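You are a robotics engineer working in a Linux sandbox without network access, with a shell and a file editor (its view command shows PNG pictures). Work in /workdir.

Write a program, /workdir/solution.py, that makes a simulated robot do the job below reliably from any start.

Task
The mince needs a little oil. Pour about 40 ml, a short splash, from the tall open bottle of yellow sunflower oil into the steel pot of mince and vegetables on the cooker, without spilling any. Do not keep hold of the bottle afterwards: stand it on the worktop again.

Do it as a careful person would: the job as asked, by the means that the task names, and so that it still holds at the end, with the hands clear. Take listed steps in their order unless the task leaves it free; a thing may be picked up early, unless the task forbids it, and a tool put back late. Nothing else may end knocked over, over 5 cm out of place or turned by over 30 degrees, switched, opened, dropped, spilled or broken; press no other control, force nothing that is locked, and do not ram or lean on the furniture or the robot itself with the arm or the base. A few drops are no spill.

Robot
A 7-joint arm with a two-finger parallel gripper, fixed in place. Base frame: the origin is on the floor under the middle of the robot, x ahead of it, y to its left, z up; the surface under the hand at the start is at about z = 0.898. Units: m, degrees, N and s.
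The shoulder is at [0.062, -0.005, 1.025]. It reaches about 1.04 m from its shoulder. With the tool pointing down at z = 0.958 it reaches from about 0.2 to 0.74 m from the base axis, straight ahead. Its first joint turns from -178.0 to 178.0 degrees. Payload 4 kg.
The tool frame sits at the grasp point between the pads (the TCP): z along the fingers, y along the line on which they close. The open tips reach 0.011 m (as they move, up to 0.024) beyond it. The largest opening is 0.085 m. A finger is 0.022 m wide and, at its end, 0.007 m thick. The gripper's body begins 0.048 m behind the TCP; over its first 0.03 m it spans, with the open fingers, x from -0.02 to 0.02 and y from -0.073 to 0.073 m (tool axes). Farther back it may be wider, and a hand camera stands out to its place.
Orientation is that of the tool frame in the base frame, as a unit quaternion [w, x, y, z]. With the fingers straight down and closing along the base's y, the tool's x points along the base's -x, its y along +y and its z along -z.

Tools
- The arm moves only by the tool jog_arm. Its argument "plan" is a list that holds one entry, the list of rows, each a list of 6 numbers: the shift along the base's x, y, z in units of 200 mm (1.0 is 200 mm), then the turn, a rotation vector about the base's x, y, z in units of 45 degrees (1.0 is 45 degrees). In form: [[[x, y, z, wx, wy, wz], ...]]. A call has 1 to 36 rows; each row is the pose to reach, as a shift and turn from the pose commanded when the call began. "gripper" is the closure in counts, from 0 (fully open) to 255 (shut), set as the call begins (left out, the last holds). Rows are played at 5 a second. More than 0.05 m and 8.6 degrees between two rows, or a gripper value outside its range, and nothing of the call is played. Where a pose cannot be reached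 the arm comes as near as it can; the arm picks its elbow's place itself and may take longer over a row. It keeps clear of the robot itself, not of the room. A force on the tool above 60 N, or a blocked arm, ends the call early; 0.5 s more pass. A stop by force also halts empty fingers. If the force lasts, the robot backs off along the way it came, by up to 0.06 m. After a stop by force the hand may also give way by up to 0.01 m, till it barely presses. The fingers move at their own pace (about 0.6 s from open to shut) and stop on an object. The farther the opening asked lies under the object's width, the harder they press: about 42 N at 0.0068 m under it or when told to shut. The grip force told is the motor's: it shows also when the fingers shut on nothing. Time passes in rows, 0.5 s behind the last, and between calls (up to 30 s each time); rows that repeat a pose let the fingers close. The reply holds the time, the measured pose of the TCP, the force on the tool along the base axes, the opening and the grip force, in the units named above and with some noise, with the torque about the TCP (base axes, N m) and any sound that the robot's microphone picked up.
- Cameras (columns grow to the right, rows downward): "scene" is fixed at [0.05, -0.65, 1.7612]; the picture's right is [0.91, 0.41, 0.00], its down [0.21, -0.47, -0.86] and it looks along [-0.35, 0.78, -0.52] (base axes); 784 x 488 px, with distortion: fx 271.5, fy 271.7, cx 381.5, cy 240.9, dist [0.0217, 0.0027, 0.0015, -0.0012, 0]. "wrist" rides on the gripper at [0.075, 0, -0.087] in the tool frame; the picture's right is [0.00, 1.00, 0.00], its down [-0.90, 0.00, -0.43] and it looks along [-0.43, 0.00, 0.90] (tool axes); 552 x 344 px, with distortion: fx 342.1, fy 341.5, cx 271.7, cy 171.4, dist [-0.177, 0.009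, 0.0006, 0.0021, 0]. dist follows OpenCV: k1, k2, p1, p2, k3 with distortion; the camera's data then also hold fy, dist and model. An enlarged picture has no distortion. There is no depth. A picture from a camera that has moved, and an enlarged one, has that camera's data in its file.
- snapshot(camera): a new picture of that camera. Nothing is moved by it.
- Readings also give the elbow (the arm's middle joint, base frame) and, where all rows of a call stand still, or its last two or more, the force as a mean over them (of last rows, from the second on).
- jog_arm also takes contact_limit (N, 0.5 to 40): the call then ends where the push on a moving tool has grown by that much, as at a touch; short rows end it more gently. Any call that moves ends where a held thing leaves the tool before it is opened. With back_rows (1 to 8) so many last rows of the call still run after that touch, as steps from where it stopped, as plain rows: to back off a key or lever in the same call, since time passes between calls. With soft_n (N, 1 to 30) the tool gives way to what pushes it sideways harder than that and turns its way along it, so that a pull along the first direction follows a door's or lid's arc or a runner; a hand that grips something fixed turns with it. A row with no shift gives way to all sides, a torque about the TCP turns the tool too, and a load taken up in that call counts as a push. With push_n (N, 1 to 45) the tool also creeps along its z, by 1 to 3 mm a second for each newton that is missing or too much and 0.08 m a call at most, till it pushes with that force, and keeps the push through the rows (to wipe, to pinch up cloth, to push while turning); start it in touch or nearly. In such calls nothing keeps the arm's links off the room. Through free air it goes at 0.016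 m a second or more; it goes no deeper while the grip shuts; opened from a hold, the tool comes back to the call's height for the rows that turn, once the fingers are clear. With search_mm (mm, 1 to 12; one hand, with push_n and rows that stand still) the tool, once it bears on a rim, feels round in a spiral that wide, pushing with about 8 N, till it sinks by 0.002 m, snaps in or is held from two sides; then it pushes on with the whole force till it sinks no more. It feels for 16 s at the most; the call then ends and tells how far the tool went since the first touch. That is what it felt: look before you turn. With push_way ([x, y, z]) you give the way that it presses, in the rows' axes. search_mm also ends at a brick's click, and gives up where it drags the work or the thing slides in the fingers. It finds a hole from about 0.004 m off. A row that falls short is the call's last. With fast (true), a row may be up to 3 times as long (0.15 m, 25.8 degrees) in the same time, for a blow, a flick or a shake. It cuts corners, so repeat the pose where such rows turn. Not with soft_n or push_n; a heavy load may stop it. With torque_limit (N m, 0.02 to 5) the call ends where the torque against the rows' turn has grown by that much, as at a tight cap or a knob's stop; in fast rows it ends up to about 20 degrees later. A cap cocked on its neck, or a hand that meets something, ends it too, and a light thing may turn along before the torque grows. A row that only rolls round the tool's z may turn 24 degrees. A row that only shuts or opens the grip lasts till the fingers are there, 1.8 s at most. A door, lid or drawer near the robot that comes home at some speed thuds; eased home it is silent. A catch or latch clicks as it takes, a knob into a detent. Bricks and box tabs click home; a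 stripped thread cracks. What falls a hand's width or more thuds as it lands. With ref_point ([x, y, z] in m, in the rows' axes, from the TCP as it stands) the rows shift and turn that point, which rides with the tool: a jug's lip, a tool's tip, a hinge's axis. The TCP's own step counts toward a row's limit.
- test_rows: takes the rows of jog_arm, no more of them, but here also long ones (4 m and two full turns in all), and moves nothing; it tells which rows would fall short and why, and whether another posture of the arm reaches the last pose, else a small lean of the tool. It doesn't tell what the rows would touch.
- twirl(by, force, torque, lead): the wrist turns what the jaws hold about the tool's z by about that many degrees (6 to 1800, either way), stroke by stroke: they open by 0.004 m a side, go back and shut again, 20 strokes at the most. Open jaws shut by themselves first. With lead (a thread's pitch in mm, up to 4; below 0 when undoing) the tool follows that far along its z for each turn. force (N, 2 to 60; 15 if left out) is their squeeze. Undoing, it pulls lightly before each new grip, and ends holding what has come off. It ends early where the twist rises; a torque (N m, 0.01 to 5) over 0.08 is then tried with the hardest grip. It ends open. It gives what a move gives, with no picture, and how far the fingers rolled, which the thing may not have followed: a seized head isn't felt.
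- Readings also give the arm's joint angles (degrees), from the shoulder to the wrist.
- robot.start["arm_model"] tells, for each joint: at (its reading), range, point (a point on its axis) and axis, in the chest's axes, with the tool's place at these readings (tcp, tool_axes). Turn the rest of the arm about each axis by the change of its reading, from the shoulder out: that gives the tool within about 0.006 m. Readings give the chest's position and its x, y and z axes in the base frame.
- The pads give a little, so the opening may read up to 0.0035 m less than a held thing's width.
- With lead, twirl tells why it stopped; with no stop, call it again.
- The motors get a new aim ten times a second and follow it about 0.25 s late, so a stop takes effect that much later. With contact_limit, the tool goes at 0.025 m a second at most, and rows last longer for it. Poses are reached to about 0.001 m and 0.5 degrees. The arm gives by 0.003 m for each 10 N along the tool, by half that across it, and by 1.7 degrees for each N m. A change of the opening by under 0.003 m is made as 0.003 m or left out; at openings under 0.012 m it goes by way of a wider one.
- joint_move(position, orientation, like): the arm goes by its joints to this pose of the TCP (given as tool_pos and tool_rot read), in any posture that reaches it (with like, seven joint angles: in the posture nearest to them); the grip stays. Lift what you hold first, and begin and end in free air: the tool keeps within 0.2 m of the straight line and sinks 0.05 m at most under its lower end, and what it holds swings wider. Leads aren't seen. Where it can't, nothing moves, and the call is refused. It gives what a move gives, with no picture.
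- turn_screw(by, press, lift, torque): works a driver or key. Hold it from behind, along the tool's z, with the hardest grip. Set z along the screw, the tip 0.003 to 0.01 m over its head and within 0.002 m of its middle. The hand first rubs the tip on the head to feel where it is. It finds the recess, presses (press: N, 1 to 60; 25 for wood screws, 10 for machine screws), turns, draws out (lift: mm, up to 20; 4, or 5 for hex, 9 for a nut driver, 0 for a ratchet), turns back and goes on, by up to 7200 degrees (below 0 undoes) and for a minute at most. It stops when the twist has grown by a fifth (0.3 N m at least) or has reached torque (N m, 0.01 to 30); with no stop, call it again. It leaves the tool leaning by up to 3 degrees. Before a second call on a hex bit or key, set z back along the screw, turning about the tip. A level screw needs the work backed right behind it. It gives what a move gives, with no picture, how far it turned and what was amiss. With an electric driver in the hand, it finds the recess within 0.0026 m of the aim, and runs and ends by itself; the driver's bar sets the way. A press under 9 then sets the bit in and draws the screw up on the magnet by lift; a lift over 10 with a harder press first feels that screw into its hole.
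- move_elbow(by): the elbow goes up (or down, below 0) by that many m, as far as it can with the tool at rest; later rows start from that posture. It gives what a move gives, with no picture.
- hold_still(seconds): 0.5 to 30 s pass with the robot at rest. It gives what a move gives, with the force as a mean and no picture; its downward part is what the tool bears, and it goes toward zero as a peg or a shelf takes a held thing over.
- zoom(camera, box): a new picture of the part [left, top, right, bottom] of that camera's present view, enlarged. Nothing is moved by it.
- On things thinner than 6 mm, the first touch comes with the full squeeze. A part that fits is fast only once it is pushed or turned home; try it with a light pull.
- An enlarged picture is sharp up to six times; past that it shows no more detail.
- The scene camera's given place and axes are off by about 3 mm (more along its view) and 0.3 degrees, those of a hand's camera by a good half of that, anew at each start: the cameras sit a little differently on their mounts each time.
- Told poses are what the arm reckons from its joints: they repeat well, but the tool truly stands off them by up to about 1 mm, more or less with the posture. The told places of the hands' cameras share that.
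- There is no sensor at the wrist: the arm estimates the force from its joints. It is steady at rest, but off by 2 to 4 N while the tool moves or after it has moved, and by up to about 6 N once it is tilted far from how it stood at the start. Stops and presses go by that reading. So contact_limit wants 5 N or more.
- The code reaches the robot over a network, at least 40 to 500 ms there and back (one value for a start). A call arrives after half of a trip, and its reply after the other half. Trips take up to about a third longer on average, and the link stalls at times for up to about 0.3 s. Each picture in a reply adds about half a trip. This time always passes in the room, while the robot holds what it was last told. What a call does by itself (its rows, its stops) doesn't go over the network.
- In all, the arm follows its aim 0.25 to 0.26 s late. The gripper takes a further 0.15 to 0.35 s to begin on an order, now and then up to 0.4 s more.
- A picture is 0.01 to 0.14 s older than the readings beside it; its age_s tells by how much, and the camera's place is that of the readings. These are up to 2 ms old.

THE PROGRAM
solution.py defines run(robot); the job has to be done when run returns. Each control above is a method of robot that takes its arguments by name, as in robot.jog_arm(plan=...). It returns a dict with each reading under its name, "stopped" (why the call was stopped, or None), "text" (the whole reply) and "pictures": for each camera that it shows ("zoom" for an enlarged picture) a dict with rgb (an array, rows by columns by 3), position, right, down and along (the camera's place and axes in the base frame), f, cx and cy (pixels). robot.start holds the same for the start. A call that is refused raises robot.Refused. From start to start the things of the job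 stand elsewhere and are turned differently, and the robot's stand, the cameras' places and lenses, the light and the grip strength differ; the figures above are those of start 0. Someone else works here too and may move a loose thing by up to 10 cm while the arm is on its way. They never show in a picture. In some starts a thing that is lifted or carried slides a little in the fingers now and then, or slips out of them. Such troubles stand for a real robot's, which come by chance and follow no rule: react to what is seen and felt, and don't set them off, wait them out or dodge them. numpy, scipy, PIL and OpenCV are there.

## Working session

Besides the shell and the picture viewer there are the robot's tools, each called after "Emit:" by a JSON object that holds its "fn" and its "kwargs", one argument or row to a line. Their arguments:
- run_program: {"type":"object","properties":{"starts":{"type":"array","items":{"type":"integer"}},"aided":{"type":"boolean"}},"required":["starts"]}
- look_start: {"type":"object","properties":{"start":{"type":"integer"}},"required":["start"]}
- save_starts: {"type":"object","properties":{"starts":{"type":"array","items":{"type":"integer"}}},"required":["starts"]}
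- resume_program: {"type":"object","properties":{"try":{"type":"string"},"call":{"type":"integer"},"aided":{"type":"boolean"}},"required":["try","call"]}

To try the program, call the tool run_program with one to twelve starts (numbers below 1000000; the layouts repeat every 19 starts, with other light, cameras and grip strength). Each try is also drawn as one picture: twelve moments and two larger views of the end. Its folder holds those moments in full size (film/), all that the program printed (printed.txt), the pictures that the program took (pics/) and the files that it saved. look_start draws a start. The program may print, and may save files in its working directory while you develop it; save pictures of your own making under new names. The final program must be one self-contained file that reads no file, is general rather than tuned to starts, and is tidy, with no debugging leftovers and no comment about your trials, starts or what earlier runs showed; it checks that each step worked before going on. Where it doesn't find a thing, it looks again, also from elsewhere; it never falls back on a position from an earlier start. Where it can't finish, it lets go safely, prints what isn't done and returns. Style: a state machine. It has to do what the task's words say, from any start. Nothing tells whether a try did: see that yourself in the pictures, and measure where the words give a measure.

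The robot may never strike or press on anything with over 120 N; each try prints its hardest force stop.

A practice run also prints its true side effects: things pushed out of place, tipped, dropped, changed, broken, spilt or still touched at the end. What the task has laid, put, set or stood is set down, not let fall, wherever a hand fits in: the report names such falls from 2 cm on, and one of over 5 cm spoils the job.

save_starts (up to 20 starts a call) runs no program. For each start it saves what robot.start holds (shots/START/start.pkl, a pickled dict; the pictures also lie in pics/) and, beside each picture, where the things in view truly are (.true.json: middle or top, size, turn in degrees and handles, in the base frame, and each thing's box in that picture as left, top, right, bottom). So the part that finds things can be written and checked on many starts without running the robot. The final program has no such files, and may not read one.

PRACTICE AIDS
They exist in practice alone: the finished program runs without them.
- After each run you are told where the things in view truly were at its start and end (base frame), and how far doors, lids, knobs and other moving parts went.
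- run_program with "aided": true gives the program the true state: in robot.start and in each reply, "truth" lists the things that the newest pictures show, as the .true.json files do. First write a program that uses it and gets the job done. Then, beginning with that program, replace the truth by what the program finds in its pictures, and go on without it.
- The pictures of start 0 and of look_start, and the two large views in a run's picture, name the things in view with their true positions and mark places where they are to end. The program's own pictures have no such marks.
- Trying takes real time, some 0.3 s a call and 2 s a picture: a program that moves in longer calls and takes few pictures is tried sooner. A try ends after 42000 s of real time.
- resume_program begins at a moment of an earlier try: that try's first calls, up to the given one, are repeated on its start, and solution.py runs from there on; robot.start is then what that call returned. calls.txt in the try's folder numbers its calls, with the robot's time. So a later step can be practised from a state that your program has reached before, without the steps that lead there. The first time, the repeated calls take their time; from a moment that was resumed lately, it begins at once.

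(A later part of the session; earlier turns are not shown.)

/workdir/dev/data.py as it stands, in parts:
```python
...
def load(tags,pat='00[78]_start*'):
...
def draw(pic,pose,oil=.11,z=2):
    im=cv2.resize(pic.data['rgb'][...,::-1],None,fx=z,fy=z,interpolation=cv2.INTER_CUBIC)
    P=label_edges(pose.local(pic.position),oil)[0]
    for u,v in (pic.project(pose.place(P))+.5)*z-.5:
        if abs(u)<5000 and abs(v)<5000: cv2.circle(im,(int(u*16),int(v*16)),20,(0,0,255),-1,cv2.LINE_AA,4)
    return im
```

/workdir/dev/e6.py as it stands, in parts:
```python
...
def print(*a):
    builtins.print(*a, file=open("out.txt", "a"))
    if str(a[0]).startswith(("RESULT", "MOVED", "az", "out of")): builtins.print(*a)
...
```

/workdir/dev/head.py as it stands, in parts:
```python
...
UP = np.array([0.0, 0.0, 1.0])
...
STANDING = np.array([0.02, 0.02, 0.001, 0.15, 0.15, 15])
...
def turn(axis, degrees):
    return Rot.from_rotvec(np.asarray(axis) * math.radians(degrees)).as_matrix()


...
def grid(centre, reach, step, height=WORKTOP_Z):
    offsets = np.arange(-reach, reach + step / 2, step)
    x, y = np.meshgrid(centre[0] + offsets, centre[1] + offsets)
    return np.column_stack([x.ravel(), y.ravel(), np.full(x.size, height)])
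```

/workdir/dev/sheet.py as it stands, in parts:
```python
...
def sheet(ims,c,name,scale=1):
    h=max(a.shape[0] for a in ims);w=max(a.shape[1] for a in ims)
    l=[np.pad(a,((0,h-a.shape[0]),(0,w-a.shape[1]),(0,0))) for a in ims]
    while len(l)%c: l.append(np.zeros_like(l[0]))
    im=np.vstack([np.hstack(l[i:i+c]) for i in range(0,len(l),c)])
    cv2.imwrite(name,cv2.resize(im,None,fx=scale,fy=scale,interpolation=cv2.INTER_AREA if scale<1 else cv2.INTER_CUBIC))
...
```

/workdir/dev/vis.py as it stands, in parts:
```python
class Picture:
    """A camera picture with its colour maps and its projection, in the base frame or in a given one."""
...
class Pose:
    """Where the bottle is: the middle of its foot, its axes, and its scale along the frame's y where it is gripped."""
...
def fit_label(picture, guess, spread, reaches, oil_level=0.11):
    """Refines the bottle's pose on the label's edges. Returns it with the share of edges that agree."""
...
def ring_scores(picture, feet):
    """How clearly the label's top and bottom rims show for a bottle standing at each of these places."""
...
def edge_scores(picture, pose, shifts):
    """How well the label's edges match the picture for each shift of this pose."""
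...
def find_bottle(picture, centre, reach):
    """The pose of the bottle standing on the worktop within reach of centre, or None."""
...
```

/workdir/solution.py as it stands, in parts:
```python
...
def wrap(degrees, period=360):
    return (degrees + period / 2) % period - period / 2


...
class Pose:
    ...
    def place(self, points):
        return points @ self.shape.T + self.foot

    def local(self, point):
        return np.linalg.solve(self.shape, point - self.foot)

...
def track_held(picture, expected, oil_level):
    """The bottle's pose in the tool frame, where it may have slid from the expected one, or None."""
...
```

Emit:
{"fn": "run_program", "kwargs": {
  "starts": [115,118,119,121,122,123,124,126,128,130,131,132]
}}

```text
start 115: the program ran to its end; ended at 192 s after 88 calls; force stops 0; side effects: none; picture: runs/012_start115/film.png
truly, at the start (base frame, m): sunflower oil bottle middle [0.479, 0.108, 1.056], turned 175.0 degrees; steel pot middle [0.577, 0.559, 0.991], turned -105.0 degrees; medium burner cap middle [0.397, 0.37, 0.919], turned -45.0 degrees; front right burner knob middle [0.349, 0.179, 0.828], turned to 0.0 degrees (shut 0.0, open 170.0); back right burner knob middle [0.296, 0.232, 0.828], turned to 0.0 degrees (shut 0.0, open 170.0)
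truly, at the end (base frame, m): sunflower oil bottle middle [0.478, 0.107, 1.056], turned 179.0 degrees; steel pot middle [0.577, 0.559, 0.991], turned -105.0 degrees; jar lid middle [0.834, 0.022, 1.02], turned -85.0 degrees
truly, parts that move: front right burner knob turns from 0 (shut) to 170 (open) degrees: 0 at the start, 0 to 0 on the way, 0 at the end; back right burner knob turns from 0 (shut) to 170 (open) degrees: 0 at the start, 0 to 0 on the way, 0 at the end; top drawer slides from 0 (shut) to 475 (open) mm: 0 at the start, 0 to 0 on the way, 0 at the end; second drawer slides from 0 (shut) to 475 (open) mm: 0 at the start, 0 to 0 on the way, 0 at the end; socket switch turns from -7 (shut) to 7 (open) degrees: -7 at the start, -7 to -7 on the way, -7 at the end; second socket switch turns from -7 (shut) to 7 (open) degrees: 7 at the start, 7 to 7 on the way, 7 at the end
Not done: the bottle did not come down on the worktop; the bottle did not come down on the worktop; the bottle did not come down on the worktop.

start 118: the program ran to its end; ended at 143 s after 67 calls; force stops 0; side effects: none; picture: runs/012_start118/film.png
truly, at the start (base frame, m): sunflower oil bottle middle [0.542, -0.066, 1.056], turned -69.0 degrees; steel pot middle [0.542, 0.524, 0.991], turned -105.0 degrees; medium burner cap middle [0.361, 0.335, 0.919], turned -45.0 degrees; front right burner knob middle [0.313, 0.144, 0.828], turned to 0.0 degrees (shut 0.0, open 170.0); back right burner knob middle [0.26, 0.197, 0.828], turned to 0.0 degrees (shut 0.0, open 170.0); pan support middle [0.45, 0.419, 0.918], turned -45.0 degrees
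truly, at the end (base frame, m): sunflower oil bottle middle [0.543, -0.068, 1.056], turned -73.0 degrees; steel pot middle [0.542, 0.524, 0.991], turned -105.0 degrees; jar lid middle [0.799, -0.014, 1.02], turned -85.0 degrees
truly, parts that move: front right burner knob turns from 0 (shut) to 170 (open) degrees: 0 at the start, 0 to 0 on the way, 0 at the end; back right burner knob turns from 0 (shut) to 170 (open) degrees: 0 at the start, 0 to 0 on the way, 0 at the end; top drawer slides from 0 (shut) to 475 (open) mm: 0 at the start, 0 to 0 on the way, 0 at the end; second drawer slides from 0 (shut) to 475 (open) mm: 0 at the start, 0 to 0 on the way, 0 at the end; socket switch turns from -7 (shut) to 7 (open) degrees: -7 at the start, -7 to -7 on the way, -7 at the end; second socket switch turns from -7 (shut) to 7 (open) degrees: 7 at the start, 7 to 7 on the way, 7 at the end
Poured about 43 ml; the bottle stands on the worktop.

start 119: the program ran to its end; ended at 109 s after 59 calls; force stops 0; side effects: none; picture: runs/012_start119/film.png
truly, at the start (base frame, m): sunflower oil bottle middle [0.473, 0.005, 1.056], turned -175.0 degrees; steel pot middle [0.542, 0.594, 0.991], turned -105.0 degrees; medium burner cap middle [0.361, 0.405, 0.919], turned -45.0 degrees; back right burner knob middle [0.26, 0.268, 0.828], turned to 0.0 degrees (shut 0.0, open 170.0)
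truly, at the end (base frame, m): sunflower oil bottle middle [0.472, 0.004, 1.056], turned -178.0 degrees; steel pot middle [0.542, 0.594, 0.991], turned -105.0 degrees
truly, parts that move: back right burner knob turns from 0 (shut) to 170 (open) degrees: 0 at the start, 0 to 0 on the way, 0 at the end; front right burner knob turns from 0 (shut) to 170 (open) degrees: 0 at the start, 0 to 0 on the way, 0 at the end; top drawer slides from 0 (shut) to 475 (open) mm: 0 at the start, 0 to 0 on the way, 0 at the end; second drawer slides from 0 (shut) to 475 (open) mm: 0 at the start, 0 to 0 on the way, 0 at the end; socket switch turns from -7 (shut) to 7 (open) degrees: -7 at the start, -7 to -7 on the way, -7 at the end; second socket switch turns from -7 (shut) to 7 (open) degrees: 7 at the start, 7 to 7 on the way, 7 at the end
Poured about 39 ml; the bottle stands on the worktop.

start 121: the program ran to its end; ended at 107 s after 57 calls; force stops 0; side effects: none; picture: runs/012_start121/film.png
truly, at the start (base frame, m): sunflower oil bottle middle [0.638, -0.051, 1.056], turned 5.0 degrees; steel pot middle [0.577, 0.63, 0.991], turned -105.0 degrees
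truly, at the end (base frame, m): sunflower oil bottle middle [0.638, -0.049, 1.056], turned 5.0 degrees; steel pot middle [0.577, 0.63, 0.991], turned -105.0 degrees; jar lid middle [0.834, 0.092, 1.02], turned -85.0 degrees
truly, parts that move: top drawer slides from 0 (shut) to 475 (open) mm: 0 at the start, 0 to 0 on the way, 0 at the end; second drawer slides from 0 (shut) to 475 (open) mm: 0 at the start, 0 to 0 on the way, 0 at the end; socket switch turns from -7 (shut) to 7 (open) degrees: -7 at the start, -7 to -7 on the way, -7 at the end; second socket switch turns from -7 (shut) to 7 (open) degrees: 7 at the start, 7 to 7 on the way, 7 at the end
Poured about 46 ml; the bottle stands on the worktop.

start 122: the program ran to its end; ended at 168 s after 90 calls; force stops 0; side effects: none; picture: runs/012_start122/film.png
truly, at the start (base frame, m): sunflower oil bottle middle [0.59, -0.061, 1.056], turned 109.0 degrees; steel pot middle [0.613, 0.594, 0.991], turned -105.0 degrees; medium burner cap middle [0.432, 0.405, 0.919], turned -45.0 degrees; front right burner knob middle [0.384, 0.215, 0.828], turned to 0.0 degrees (shut 0.0, open 170.0); back right burner knob middle [0.331, 0.268, 0.828], turned to 0.0 degrees (shut 0.0, open 170.0)
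truly, at the end (base frame, m): sunflower oil bottle middle [0.589, -0.063, 1.056], turned 108.0 degrees; steel pot middle [0.613, 0.594, 0.991], turned -105.0 degrees
truly, parts that move: front right burner knob turns from 0 (shut) to 170 (open) degrees: 0 at the start, 0 to 0 on the way, 0 at the end; back right burner knob turns from 0 (shut) to 170 (open) degrees: 0 at the start, 0 to 0 on the way, 0 at the end; top drawer slides from 0 (shut) to 475 (open) mm: 0 at the start, 0 to 0 on the way, 0 at the end; second drawer slides from 0 (shut) to 475 (open) mm: 0 at the start, 0 to 0 on the way, 0 at the end; socket switch turns from -7 (shut) to 7 (open) degrees: -7 at the start, -7 to -7 on the way, -7 at the end; second socket switch turns from -7 (shut) to 7 (open) degrees: 7 at the start, 7 to 7 on the way, 7 at the end
Poured about 42 ml; the bottle stands on the worktop.

start 123: the program ran to its end; ended at 208 s after 100 calls; force stops 0; side effects: none; picture: runs/012_start123/film.png
truly, at the start (base frame, m): sunflower oil bottle middle [0.709, -0.12, 1.056], turned -31.0 degrees; steel pot middle [0.613, 0.524, 0.991], turned -105.0 degrees; medium burner cap middle [0.432, 0.334, 0.919], turned -45.0 degrees; pan support middle [0.521, 0.419, 0.918], turned -45.0 degrees; wooden spoon middle [0.564, 0.509, 1.013], turned -20.0 degrees; back right burner knob middle [0.331, 0.197, 0.828], turned to 0.0 degrees (shut 0.0, open 170.0); front right burner knob middle [0.384, 0.144, 0.828], turned to 0.0 degrees (shut 0.0, open 170.0)
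truly, at the end (base frame, m): sunflower oil bottle middle [0.709, -0.12, 1.056], turned -31.0 degrees; steel pot middle [0.613, 0.524, 0.991], turned -106.0 degrees
truly, parts that move: back right burner knob turns from 0 (shut) to 170 (open) degrees: 0 at the start, 0 to 0 on the way, 0 at the end; front right burner knob turns from 0 (shut) to 170 (open) degrees: 0 at the start, 0 to 0 on the way, 0 at the end; top drawer slides from 0 (shut) to 475 (open) mm: 0 at the start, 0 to 0 on the way, 0 at the end
Not done: the step 'approach' kept failing; only about 0 ml of oil are in the pot.

start 124: the program ran to its end; ended at 118 s after 58 calls; force stops 0; side effects: none; picture: runs/012_start124/film.png
truly, at the start (base frame, m): sunflower oil bottle middle [0.569, -0.093, 1.056], turned -80.0 degrees; steel pot middle [0.577, 0.559, 0.991], turned -105.0 degrees; medium burner cap middle [0.397, 0.37, 0.919], turned -45.0 degrees; back right burner knob middle [0.296, 0.232, 0.828], turned to 0.0 degrees (shut 0.0, open 170.0); front right burner knob middle [0.349, 0.179, 0.828], turned to 0.0 degrees (shut 0.0, open 170.0); pan support middle [0.485, 0.454, 0.918], turned -45.0 degrees
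truly, at the end (base frame, m): sunflower oil bottle middle [0.568, -0.094, 1.056], turned -81.0 degrees; steel pot middle [0.577, 0.559, 0.991], turned -105.0 degrees
truly, parts that move: back right burner knob turns from 0 (shut) to 170 (open) degrees: 0 at the start, 0 to 0 on the way, 0 at the end; front right burner knob turns from 0 (shut) to 170 (open) degrees: 0 at the start, 0 to 0 on the way, 0 at the end; top drawer slides from 0 (shut) to 475 (open) mm: 0 at the start, 0 to 0 on the way, 0 at the end; second drawer slides from 0 (shut) to 475 (open) mm: 0 at the start, 0 to 0 on the way, 0 at the end; socket switch turns from -7 (shut) to 7 (open) degrees: -7 at the start, -7 to -7 on the way, -7 at the end; second socket switch turns from -7 (shut) to 7 (open) degrees: 7 at the start, 7 to 7 on the way, 7 at the end
Poured about 44 ml; the bottle stands on the worktop.

start 126: the program ran to its end; ended at 151 s after 68 calls; force stops 0; side effects: none; picture: runs/012_start126/film.png
truly, at the start (base frame, m): sunflower oil bottle middle [0.605, 0.152, 1.056], turned -117.0 degrees; steel pot middle [0.613, 0.595, 0.991], turned -105.0 degrees; medium burner cap middle [0.432, 0.405, 0.919], turned -45.0 degrees
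truly, at the end (base frame, m): sunflower oil bottle middle [0.605, 0.153, 1.056], turned -121.0 degrees; steel pot middle [0.613, 0.595, 0.991], turned -105.0 degrees; jar lid middle [0.87, 0.057, 1.02], turned -85.0 degrees; garlic paste jar middle [0.87, 0.057, 0.971], turned -85.0 degrees; spice plate middle [0.785, 0.241, 0.933], turned -45.0 degrees
truly, parts that move: front right burner knob turns from 0 (shut) to 170 (open) degrees: 0 at the start, 0 to 0 on the way, 0 at the end; top drawer slides from 0 (shut) to 475 (open) mm: 0 at the start, 0 to 0 on the way, 0 at the end; back right burner knob turns from 0 (shut) to 170 (open) degrees: 0 at the start, 0 to 0 on the way, 0 at the end; second drawer slides from 0 (shut) to 475 (open) mm: 0 at the start, 0 to 0 on the way, 0 at the end; socket switch turns from -7 (shut) to 7 (open) degrees: -7 at the start, -7 to -7 on the way, -7 at the end; second socket switch turns from -7 (shut) to 7 (open) degrees: 7 at the start, 7 to 7 on the way, 7 at the end
Poured about 43 ml; the bottle stands on the worktop.

start 128: the program ran to its end; ended at 132 s after 67 calls; force stops 0; side effects: none; picture: runs/012_start128/film.png
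truly, at the start (base frame, m): sunflower oil bottle middle [0.414, 0.074, 1.056], turned 148.0 degrees; steel pot middle [0.577, 0.559, 0.991], turned -105.0 degrees
truly, at the end (base frame, m): sunflower oil bottle middle [0.415, 0.074, 1.056], turned 152.0 degrees; steel pot middle [0.577, 0.559, 0.991], turned -105.0 degrees
truly, parts that move: front right burner knob turns from 0 (shut) to 170 (open) degrees: 0 at the start, 0 to 0 on the way, 0 at the end; back right burner knob turns from 0 (shut) to 170 (open) degrees: 0 at the start, 0 to 0 on the way, 0 at the end; top drawer slides from 0 (shut) to 475 (open) mm: 0 at the start, 0 to 0 on the way, 0 at the end; socket switch turns from -7 (shut) to 7 (open) degrees: -7 at the start, -7 to -7 on the way, -7 at the end; second socket switch turns from -7 (shut) to 7 (open) degrees: 7 at the start, 7 to 7 on the way, 7 at the end
Poured about 45 ml; the bottle stands on the worktop.

start 130: the program ran to its end; ended at 141 s after 67 calls; force stops 0; side effects: none; picture: runs/012_start130/film.png
truly, at the start (base frame, m): sunflower oil bottle middle [0.644, -0.16, 1.056], turned -164.0 degrees; steel pot middle [0.577, 0.559, 0.991], turned -105.0 degrees; front right burner knob middle [0.349, 0.179, 0.828], turned to 0.0 degrees (shut 0.0, open 170.0); medium burner cap middle [0.397, 0.37, 0.919], turned -45.0 degrees
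truly, at the end (base frame, m): sunflower oil bottle middle [0.644, -0.159, 1.056], turned -160.0 degrees; steel pot middle [0.577, 0.559, 0.991], turned -105.0 degrees; jar lid middle [0.834, 0.022, 1.02], turned -85.0 degrees
truly, parts that move: front right burner knob turns from 0 (shut) to 170 (open) degrees: 0 at the start, 0 to 0 on the way, 0 at the end; top drawer slides from 0 (shut) to 475 (open) mm: 0 at the start, 0 to 0 on the way, 0 at the end; second drawer slides from 0 (shut) to 475 (open) mm: 0 at the start, 0 to 0 on the way, 0 at the end; socket switch turns from -7 (shut) to 7 (open) degrees: -7 at the start, -7 to -7 on the way, -7 at the end; second socket switch turns from -7 (shut) to 7 (open) degrees: 7 at the start, 7 to 7 on the way, 7 at the end
Poured about 40 ml; the bottle stands on the worktop.

start 131: the program ran to its end; ended at 135 s after 70 calls; force stops 0; side effects: none; picture: runs/012_start131/film.png
truly, at the start (base frame, m): sunflower oil bottle middle [0.569, -0.003, 1.056], turned 10.0 degrees; steel pot middle [0.613, 0.524, 0.991], turned -105.0 degrees; medium burner cap middle [0.432, 0.335, 0.919], turned -45.0 degrees; back right burner knob middle [0.331, 0.197, 0.828], turned to 0.0 degrees (shut 0.0, open 170.0); pan support middle [0.521, 0.419, 0.918], turned -45.0 degrees; small burner cap middle [0.23, 0.537, 0.919], turned -45.0 degrees; front right burner knob middle [0.384, 0.144, 0.828], turned to 0.0 degrees (shut 0.0, open 170.0)
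truly, at the end (base frame, m): sunflower oil bottle middle [0.565, -0.009, 1.056], turned 9.0 degrees; steel pot middle [0.613, 0.524, 0.991], turned -105.0 degrees; jar lid middle [0.87, -0.014, 1.02], turned -85.0 degrees
truly, parts that move: back right burner knob turns from 0 (shut) to 170 (open) degrees: 0 at the start, 0 to 0 on the way, 0 at the end; front right burner knob turns from 0 (shut) to 170 (open) degrees: 0 at the start, 0 to 0 on the way, 0 at the end; top drawer slides from 0 (shut) to 475 (open) mm: 0 at the start, 0 to 0 on the way, 0 at the end; second drawer slides from 0 (shut) to 475 (open) mm: 0 at the start, 0 to 0 on the way, 0 at the end; socket switch turns from -7 (shut) to 7 (open) degrees: -7 at the start, -7 to -7 on the way, -7 at the end; second socket switch turns from -7 (shut) to 7 (open) degrees: 7 at the start, 7 to 7 on the way, 7 at the end
Poured about 48 ml; the bottle stands on the worktop.

start 132: the program ran to its end; ended at 161 s after 67 calls; force stops 0; side effects: none; picture: runs/012_start132/film.png
truly, at the start (base frame, m): sunflower oil bottle middle [0.543, -0.093, 1.056], turned 53.0 degrees; steel pot middle [0.577, 0.559, 0.991], turned -105.0 degrees
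truly, at the end (base frame, m): sunflower oil bottle middle [0.543, -0.091, 1.056], turned 49.0 degrees; steel pot middle [0.577, 0.559, 0.991], turned -105.0 degrees
truly, parts that move: top drawer slides from 0 (shut) to 475 (open) mm: 0 at the start, 0 to 0 on the way, 0 at the end; front right burner knob turns from 0 (shut) to 170 (open) degrees: 0 at the start, 0 to 0 on the way, 0 at the end; second drawer slides from 0 (shut) to 475 (open) mm: 0 at the start, 0 to 0 on the way, 0 at the end; socket switch turns from -7 (shut) to 7 (open) degrees: -7 at the start, -7 to -7 on the way, -7 at the end; second socket switch turns from -7 (shut) to 7 (open) degrees: 7 at the start, 7 to 7 on the way, 7 at the end
Poured about 48 ml; the bottle stands on the worktop.
```

```bash
cd /workdir; cut -c1-170 runs/012_start123/calls.txt | head -60; echo; cut -c1-170 runs/012_start115/calls.txt | tail -40; ls runs/012_start123/pics | head -30
```

```text
1 4.2 s jog_arm
2 4.4 s snapshot
3 5.6 s zoom
4 20.1 s joint_move
5 20.3 s test_rows
6 20.5 s test_rows
7 20.7 s test_rows
8 20.9 s test_rows
9 28.3 s jog_arm
10 28.4 s snapshot
11 31.9 s jog_arm
12 35.0 s jog_arm
13 37.3 s jog_arm
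14 44.4 s jog_arm
15 44.6 s snapshot
16 45.8 s zoom
17 46.3 s test_rows
18 46.5 s test_rows
19 46.7 s test_rows
20 46.9 s test_rows
21 52.9 s jog_arm
22 53.1 s snapshot
23 56.9 s jog_arm
24 59.4 s jog_arm
25 61.7 s jog_arm
26 68.2 s jog_arm
27 68.3 s snapshot
28 69.5 s zoom
29 70.0 s test_rows
30 70.2 s test_rows
31 70.4 s test_rows
32 70.6 s test_rows
33 76.6 s jog_arm
34 76.8 s snapshot
35 80.7 s jog_arm
36 83.2 s jog_arm
37 85.7 s jog_arm
38 92.1 s jog_arm
39 92.3 s snapshot
40 93.5 s zoom
41 94.0 s test_rows
42 94.2 s test_rows
43 94.4 s test_rows
44 94.6 s test_rows
45 100.5 s jog_arm
46 100.6 s snapshot
47 103.6 s jog_arm
48 106.1 s jog_arm
49 108.4 s jog_arm
50 114.7 s jog_arm
51 114.9 s snapshot
52 116.1 s zoom
53 116.5 s test_rows
54 116.7 s test_rows
55 116.9 s test_rows
56 117.1 s test_rows
57 123.0 s jog_arm
58 123.2 s snapshot
59 127.0 s jog_arm
60 129.4 s jog_arm

49 125.8 s jog_arm
50 126.3 s snapshot
51 127.3 s snapshot
52 134.2 s jog_arm
53 134.8 s snapshot
54 137.7 s jog_arm
55 138.2 s snapshot
56 142.3 s jog_arm
57 144.3 s jog_arm
58 144.9 s snapshot
59 147.0 s jog_arm
60 147.5 s snapshot
61 149.7 s jog_arm
62 150.3 s snapshot
63 152.4 s jog_arm
64 152.9 s snapshot
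65 153.9 s snapshot
66 154.9 s snapshot
67 157.1 s jog_arm
68 157.6 s snapshot
69 159.8 s jog_arm
70 160.3 s snapshot
71 162.4 s jog_arm
72 162.9 s snapshot
73 165.0 s jog_arm
74 165.5 s snapshot
75 166.4 s snapshot
76 167.4 s snapshot
77 169.6 s jog_arm
78 170.2 s snapshot
79 172.2 s jog_arm
80 172.8 s snapshot
81 175.0 s jog_arm
82 175.5 s snapshot
83 177.6 s jog_arm
84 178.2 s snapshot
85 181.0 s jog_arm
86 185.8 s jog_arm
87 186.3 s snapshot
88 191.5 s jog_arm
000_scene.json
000_scene.png
000_wrist.json
000_wrist.png
002_wrist.json
002_wrist.png
003_zoom.json
003_zoom.png
013_wrist.json
013_wrist.png
020_wrist.json
020_wrist.png
021_zoom.json
021_zoom.png
028_wrist.json
028_wrist.png
035_wrist.json
035_wrist.png
036_zoom.json
036_zoom.png
043_wrist.json
043_wrist.png
050_wrist.json
050_wrist.png
051_zoom.json
051_zoom.png
058_wrist.json
058_wrist.png
065_wrist.json
065_wrist.png
```

View /workdir/runs/012_start123/film.png

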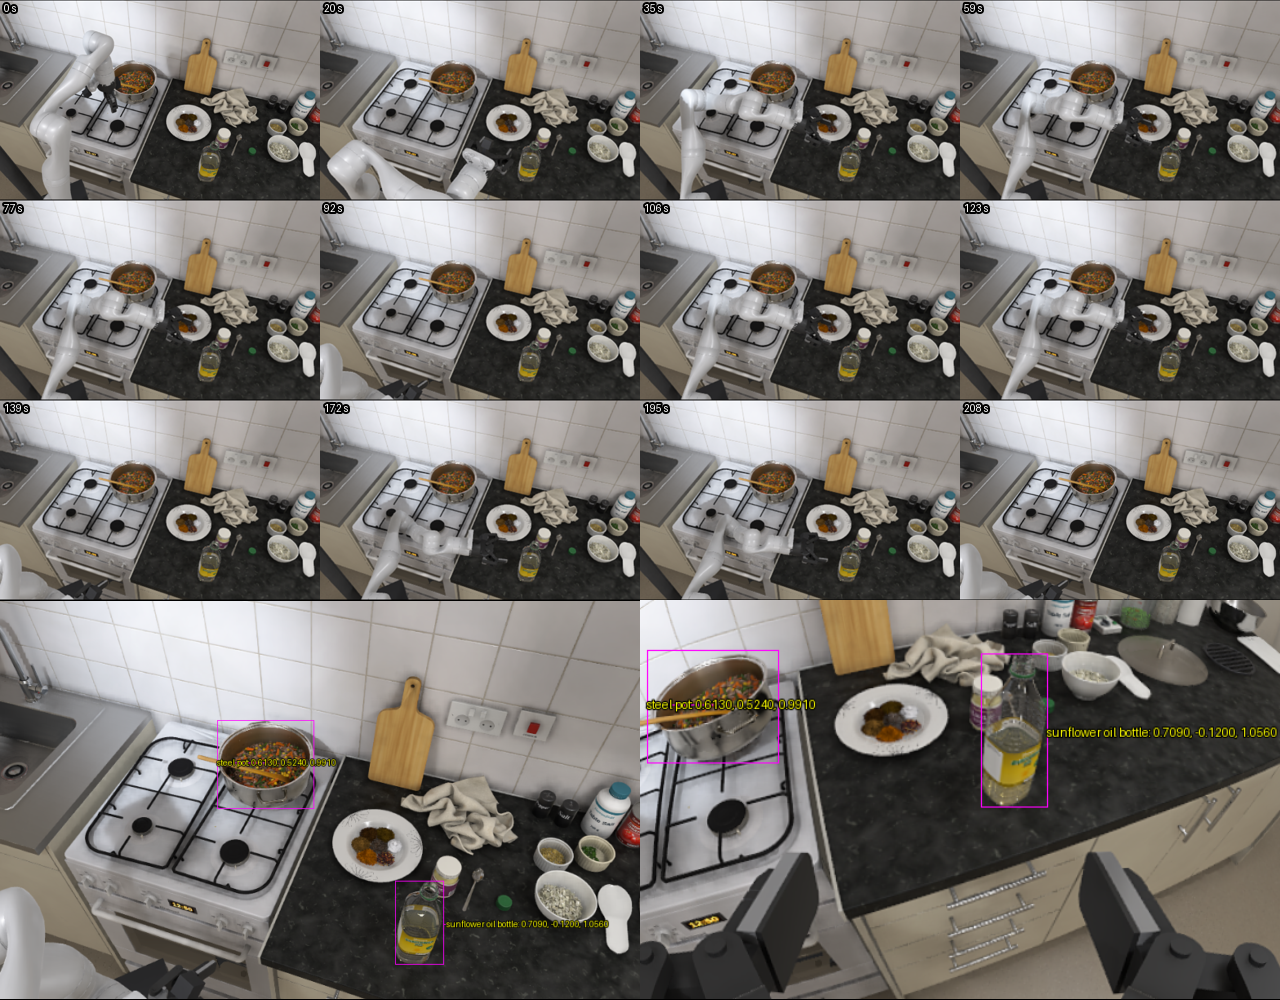

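```bash
cd /workdir/dev; ls ../runs/012_start115/pics | grep png | tr '\n' ' '; cat ../runs/012_start123/pics/013_wrist.json; cat sheet.py; cat data.py; python3 - <<'E'
import cv2,numpy as np,glob
f=['../runs/012_start123/pics/013_wrist.png','../runs/012_start123/pics/028_wrist.png']+sorted(glob.glob('../runs/012_start115/pics/*_wrist.png'))[5:]
f=f[:2]+f[2::2][:10]
ims=[cv2.putText(cv2.imread(x),x[-27:],(5,18),0,.5,(0,0,255),1) for x in f]
while len(ims)%3: ims.append(ims[0]*0)
cv2.imwrite('../v.png',np.vstack([np.hstack(ims[i:i+3]) for i in range(0,len(ims),3)]))
E
```

```text
000_scene.png 000_wrist.png 002_wrist.png 003_zoom.png 011_wrist.png 013_wrist.png 016_wrist.png 020_wrist.png 022_wrist.png 025_wrist.png 027_wrist.png 030_wrist.png 031_wrist.png 034_wrist.png 037_wrist.png 041_wrist.png 045_scene.png 049_wrist.png 052_wrist.png 056_wrist.png 060_scene.png 064_wrist.png 065_wrist.png 068_wrist.png 070_wrist.png 074_wrist.png 076_wrist.png 078_wrist.png 081_wrist.png 082_wrist.png 083_wrist.png 085_wrist.png 088_wrist.png 090_wrist.png 092_wrist.png 093_wrist.png 094_wrist.png 097_wrist.png 099_wrist.png 101_wrist.png 103_wrist.png 107_wrist.png {"position": [0.5724, -0.0425, 1.365], "right": [-0.513, -0.8584, 0.0002], "down": [-0.6617, 0.3953, -0.637], "along": [0.5468, -0.327, -0.7709], "f": 342.1, "cx": 271.7, "cy": 171.4, "fy": 341.5, "dist": [-0.177, 0.009, 0.0006, 0.0021, 0], "model": "radial", "age_s": 0.047}import sys,glob,cv2,numpy as np
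def sheet(ims,c,name,scale=1):
    h=max(a.shape[0] for a in ims);w=max(a.shape[1] for a in ims)
    l=[np.pad(a,((0,h-a.shape[0]),(0,w-a.shape[1]),(0,0))) for a in ims]
    while len(l)%c: l.append(np.zeros_like(l[0]))
    im=np.vstack([np.hstack(l[i:i+c]) for i in range(0,len(l),c)])
    cv2.imwrite(name,cv2.resize(im,None,fx=scale,fy=scale,interpolation=cv2.INTER_AREA if scale<1 else cv2.INTER_CUBIC))
if __name__=='__main__':
    ims=[]
    for pat in sys.argv[3:]:
        for f in sorted(glob.glob('/workdir/runs/'+pat)):
            a=cv2.imread(f); cv2.putText(a,f.split('/')[3]+' '+f.split('/')[-1][:-4],(4,16),0,.55,(0,0,255),2); ims.append(a)
    sheet(ims,int(sys.argv[1]),'/workdir/v.png',float(sys.argv[2]))
import json,glob,cv2,numpy as np,os,sys
exec(open('/workdir/dev/base.py').read()); exec(open('/workdir/dev/mv.py').read())
def load(tags,pat='00[78]_start*'):
    out=[]
    for d in sorted(glob.glob('/workdir/runs/'+pat)):
        if not os.path.exists(d+'/shots.json'): continue
        for i,s in enumerate(json.load(open(d+'/shots.json'))):
            if s['tag'] in tags:
                cam={k:(np.array(v) if isinstance(v,list) else v) for k,v in s['cam'].items()}
                cam['rgb']=cv2.imread(f"{d}/s_{i:02d}_{s['tag']}.png")[...,::-1].copy()
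                s['cam']=cam; s['run']=os.path.basename(d); out.append(s)
    return out
from sheet import sheet
exec(open('/workdir/dev/head.py').read()); exec(open('/workdir/dev/vis.py').read())
def true_pose(s):
    b=s['bottle']; return Pose([*b['centre'][:2],b['centre'][2]-.1365],turn(UP,b['yaw']-90))
def draw(pic,pose,oil=.11,z=2):
    im=cv2.resize(pic.data['rgb'][...,::-1],None,fx=z,fy=z,interpolation=cv2.INTER_CUBIC)
    P=label_edges(pose.local(pic.position),oil)[0]
    for u,v in (pic.project(pose.place(P))+.5)*z-.5:
        if abs(u)<5000 and abs(v)<5000: cv2.circle(im,(int(u*16),int(v*16)),20,(0,0,255),-1,cv2.LINE_AA,4)
    return im
```

View /workdir/v.png

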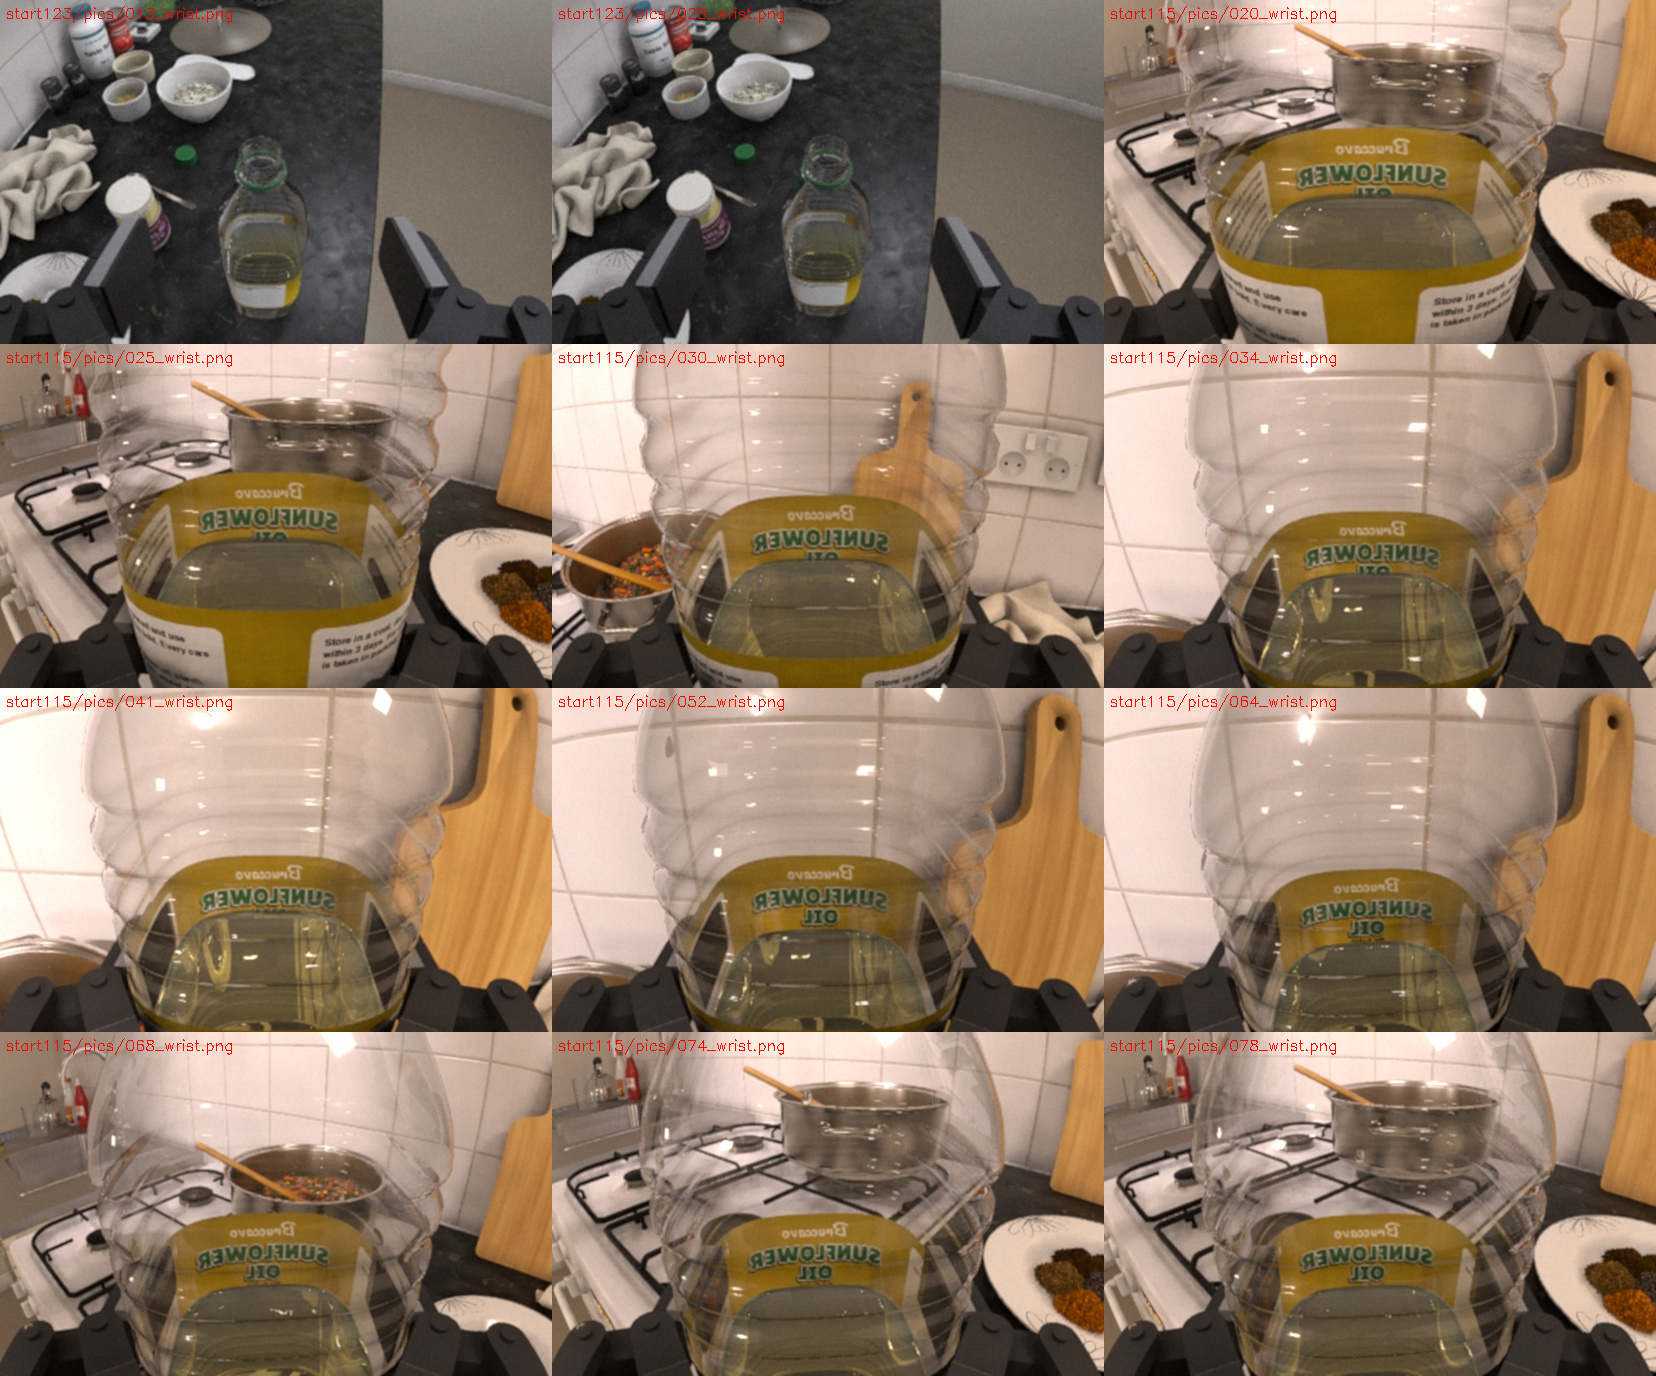

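```bash
cd /workdir/dev; for d in ../runs/009_start1? ../runs/011_*; do echo $d $(grep -o "w 0.07[0-9]* [0-9.]*" $d/out.txt | sed -n '2p;6p') h: $(grep -o "'h [0-9.]*" $d/out.txt | cut -c4- | cut -d. -f1| uniq | tr '\n' ' '); done
python3 - <<'E'
import json,glob,numpy as np
for d in sorted(glob.glob('../runs/00[78]_*')):
    S=json.load(open(d+'/shots.json')); 
    if d.endswith('7_start0'): print(S[7].keys())
    o=[]
    for s in S:
        if s['tag'] in('gripped','lifted','atpot','after','over'):
            r=s.get('r',s); 
            o.append((s['tag'][:4], round(1e3*(s['pos'][2]-s['bottle']['centre'][2]+.1365)) if 'pos' in s else None))
    L=json.load(open(d+'/log.json')); g=[l.get('g',l.get('grasp_force')) for l in L if isinstance(l,dict)]
    w=[l.get('w',l.get('width')) for l in L if isinstance(l,dict)]
    gg=[x for x in g if x and x>3]
    print(d[-12:],o,np.median(gg) if gg else None, min([x for x in w if x] or [0]))
E
cat > lp.py <<'E'
from data import *
def lp(f):
    c=json.load(open(f[:-4]+'.json')); c['rgb']=cv2.imread(f)[...,::-1].copy(); return c
E
python3 - <<'E'
from lp import *
for n in('013','028'):
    p=Picture(lp(f'../runs/012_start123/pics/{n}_wrist.png'))
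    r=find_bottle(p,(.709,-.12),.15); print(r,find_bottle.share)
    t=Pose([.709,-.12,.92],turn(UP,-31-90))
    print('ring',ring_scores(p,np.array([t.foot])), ring_scores(p,grid(t.foot,.15,.005)).max(),'edge',edge_scores(p,t,grid((0,0),.012,.003,0)).max())
    q,s=fit_label(p,t,STANDING,(6,4,2,2)); print(q.foot,q.yaw+90,s)
cv2.imwrite('../v.png',draw(p,q,z=4)[500:1350,700:1500])
E
```

```text
../runs/009_start13 w 0.0744 9.2 w 0.0744 8.9 h: 100 106 107 106
../runs/009_start15 w 0.074 12.0 w 0.074 12.8 h: 98 99 98 99
../runs/011_start0 w 0.0767 18.3 w 0.0767 19.2 h: 99 100 99 100 99
../runs/011_start1 h:
../runs/011_start11 w 0.0728 16.6 w 0.0728 16.7 h: 98 99 105 112 117
../runs/011_start2 w 0.078 16.7 w 0.078 16.5 h: 103 102 103 113 114 113
../runs/011_start3 w 0.0732 15.5 w 0.0732 15.1 h: 100 101 102 101 100 101 100 101
../runs/011_start6 w 0.0741 13.8 w 0.0741 13.8 h: 97 98 97 98 97 98 103 104 103
dict_keys(['tag', 'cam', 'bottle', 'pot', 'pos', 'rot', 't'])
s/007_start0 [('grip', 90), ('lift', 90), ('atpo', 90), ('afte', 90), ('over', 90)] 34.1 0.0675
s/007_start1 [('grip', 89), ('lift', 124), ('atpo', 129), ('afte', 129), ('over', 133)] 23.7 0.072
/007_start14 [('grip', 91), ('lift', 92), ('atpo', 93), ('afte', 93), ('over', 91)] 22.4 0.0673
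s/008_start0 [('grip', 100), ('lift', 100), ('atpo', 101), ('afte', 101)] 23.7 0.078
s/008_start1 [('grip', 101), ('lift', 106), ('atpo', 106), ('afte', 109)] 12.8 0.0745
/008_start10 [('grip', 100), ('lift', 101), ('atpo', 101), ('afte', 117)] 16.0 0.0781
/008_start12 [('grip', 100), ('lift', 100), ('atpo', 100), ('afte', 100)] 11.2 0.0747
/008_start14 [('grip', 100), ('lift', 101), ('atpo', 102), ('afte', 102)] 15.0 0.0731
s/008_start2 [('grip', 100), ('lift', 114), ('atpo', 114), ('afte', 115)] 19.6 0.078
s/008_start3 [('grip', 101), ('lift', 100), ('atpo', 100), ('afte', 101)] 16.2 0.0732
s/008_start4 [('grip', 100), ('lift', 101), ('atpo', 100), ('afte', 101)] 18.7 0.0775
s/008_start5 [('grip', 101), ('lift', 101), ('atpo', 101), ('afte', 101)] 15.850000000000001 0.0775
s/008_start6 [('grip', 101), ('lift', 105), ('atpo', 105), ('afte', 105)] 14.3 0.0734
s/008_start8 [('grip', 101), ('lift', 102), ('atpo', 104), ('afte', 108)] 16.1 0.0767
s/008_start9 [('grip', 100), ('lift', 105), ('atpo', 105), ('afte', 105)] 15.5 0.0728
<data.Pose object at 0x7f9dddb618d0> (np.float64(0.37), 0.61)
ring [0.25812456] 0.27833447 edge 0.3238521825487369
[ 0.71332305 -0.11655126  0.91969701] -30.34047638879474 0.6268656716417911
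<data.Pose object at 0x7f9dddb61940> (np.float64(0.36), 0.66)
ring [0.21939681] 0.28456455 edge 0.3309012872201425
[ 0.7137766  -0.11643422  0.91974508] -30.25477817529209 0.6616161616161617
```

View /workdir/v.png

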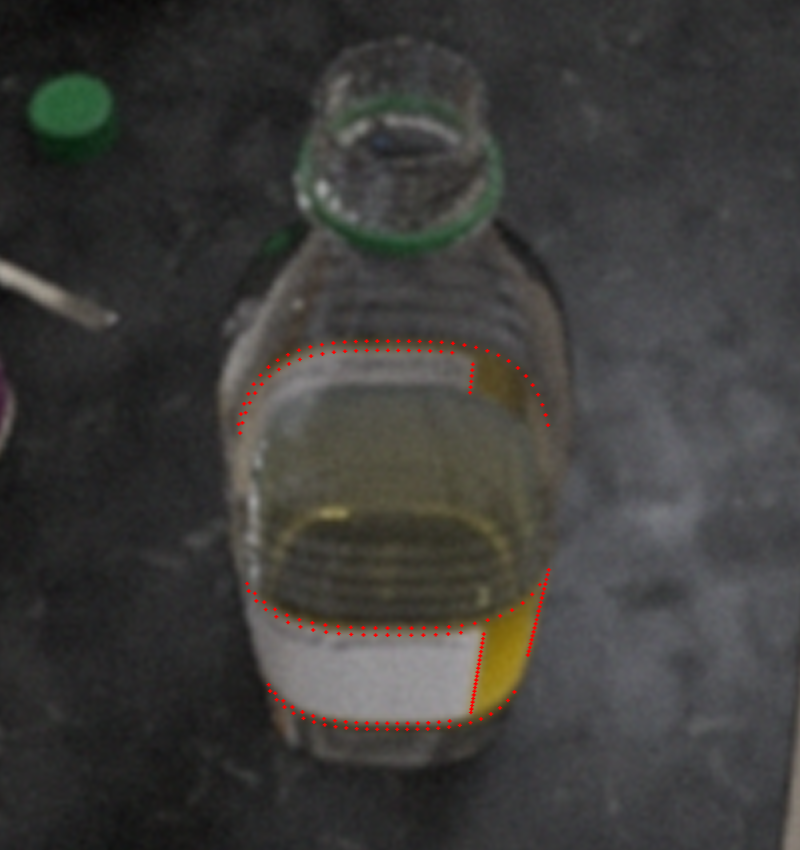

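```bash
cd /workdir/dev; ls -ld --time-style=full-iso ../runs/011_*/film.png ../runs/012_*/film.png ../solution.py | awk '{print $6,$7,$9}' | cut -c1-19,30-; cat >> lp.py <<'E'
MOUNT=np.array([[0,1,0],[-.90,0,-.43],[-.43,0,.90]],float)
def tool_pic(f):
    c=lp(f); a=math.atan2(.4305,.9026)
    M=np.array([[0,1,0],[-math.cos(a),0,-math.sin(a)],[-math.sin(a),0,math.cos(a)]])
    C=np.array([c['right'],c['down'],c['along']]); R=C.T@M; p=np.array(c['position'])-R@[.075,0,-.087]
    return Picture(c,p,R),p,R
E
python3 - <<'E'
from lp import *
fs=sorted(glob.glob('../runs/012_start115/pics/*_wrist.png'))
pose=None;ims=[]
for f in fs[5:-1]:
    pic,p,R=tool_pic(f)
    if pose is None:
        t=Pose([.479,.108,.92],turn(UP,175-90)); pose=Pose((t.foot-p)@R,R.T@t.axes)
    if '022' in f: pose=Pose(pose.foot,pose.axes,.94)
    r=track_held(pic,pose,.11)
    print(f[-13:-10],p.round(3),np.round(track_held.share,2),None if r is None else ('h %.1f'%(1e3*r.local(np.zeros(3))[2]),(1e3*r.place(UP*.1)).round(1)[1:],np.degrees(r.axes[1:,2]).round(1),round(wrap(math.degrees(math.atan2(r.axes[1,0],r.axes[2,0])),45),1)))
    pose=r or pose
    if f[-13:-10] in('052','064','068','078'): ims.append(draw(pic,pose,z=1.5))
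sheet(ims,2,'../v.png')
E
```

```text
1970-01-01 00:00:00 ../runs/011_start0/film.png
1970-01-01 00:00:00 ../runs/011_start1/film.png
1970-01-01 00:00:00 ../runs/011_start11/film.png
1970-01-01 00:00:00 ../runs/011_start2/film.png
1970-01-01 00:00:00 ../runs/011_start3/film.png
1970-01-01 00:00:00 ../runs/011_start6/film.png
1970-01-01 00:00:00 ../runs/012_start115/film.png
1970-01-01 00:00:00 ../runs/012_start118/film.png
1970-01-01 00:00:00 ../runs/012_start119/film.png
1970-01-01 00:00:00 ../runs/012_start121/film.png
1970-01-01 00:00:00 ../runs/012_start122/film.png
1970-01-01 00:00:00 ../runs/012_start123/film.png
1970-01-01 00:00:00 ../runs/012_start124/film.png
1970-01-01 00:00:00 ../runs/012_start126/film.png
1970-01-01 00:00:00 ../runs/012_start128/film.png
1970-01-01 00:00:00 ../runs/012_start130/film.png
1970-01-01 00:00:00 ../runs/012_start131/film.png
1970-01-01 00:00:00 ../runs/012_start132/film.png
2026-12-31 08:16:31 ../solution.py
020 [0.48  0.108 1.021] [0.81 0.95] ('h 103.6', array([-1.3,  1.2]), array([ 0.1, -0.2]), -0.3)
022 [0.48  0.108 1.022] [0.83 0.96] ('h 104.6', array([-1.1,  3.2]), array([ 0.1, -0.3]), -0.1)
025 [0.48  0.109 1.041] [0.81 0.95] ('h 104.6', array([-1.1,  3.2]), array([ 0. , -0.3]), -0.1)
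027 [0.48  0.108 1.171] [0.8  0.95] ('h 104.6', array([-1.1,  3.2]), array([-0. , -0.3]), -0.1)
030 [0.662 0.137 1.221] [0.65 0.8 ] ('h 114.3', array([-1.1,  1.2]), array([ 0. , -1.2]), -0.2)
031 [0.662 0.137 1.221] [0.66 0.8 ] ('h 114.3', array([-1.1,  1.3]), array([-0. , -1.3]), -0.2)
034 [0.731 0.435 1.172] [0.64 0.88] ('h 121.0', array([-1.1,  0.1]), array([-0.1, -1.8]), -0.5)
037 [0.731 0.437 1.171] [0.67 0.84] ('h 121.1', array([-1.2,  0.2]), array([-0.1, -1.8]), -0.5)
041 [0.732 0.437 1.17 ] [0.68 0.9 ] ('h 121.1', array([-1.1,  0.2]), array([-0.1, -1.8]), -0.4)
049 [0.731 0.436 1.171] [0.69 0.88] ('h 121.0', array([-1.1,  0.2]), array([-0.1, -1.8]), -0.5)
052 [0.732 0.438 1.171] [0.67 0.88] ('h 121.0', array([-1.1,  0.2]), array([-0.1, -1.8]), -0.5)
056 [0.732 0.436 1.171] [0.66 0.89] ('h 121.0', array([-1.1,  0.2]), array([-0.1, -1.8]), -0.5)
064 [0.732 0.437 1.171] [0.38 0.47] None
065 [0.732 0.437 1.171] [0.38 0.46] None
068 [0.48  0.112 1.171] [0.39 0.48] None
070 [0.481 0.112 1.088] [0.4  0.46] None
074 [0.48  0.112 1.045] [0.41 0.47] None
076 [0.48  0.112 1.044] [0.4  0.49] None
078 [0.48  0.112 1.044] [0.4  0.49] None
081 [0.48  0.112 1.044] [0.41 0.48] None
082 [0.48  0.112 1.044] [0.4  0.49] None
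083 [0.48  0.112 1.044] [0.41 0.49] None
085 [0.48  0.112 1.044] [0.41 0.48] None
088 [0.48  0.112 1.044] [0.4  0.49] None
090 [0.479 0.111 1.044] [0.4  0.49] None
092 [0.479 0.111 1.044] [0.4  0.47] None
093 [0.479 0.111 1.044] [0.4  0.48] None
094 [0.479 0.111 1.044] [0.39 0.47] None
097 [0.48  0.111 1.044] [0.4  0.48] None
099 [0.48  0.111 1.044] [0.4  0.48] None
101 [0.479 0.112 1.045] [0.4  0.49] None
103 [0.479 0.112 1.044] [0.4  0.48] None
```

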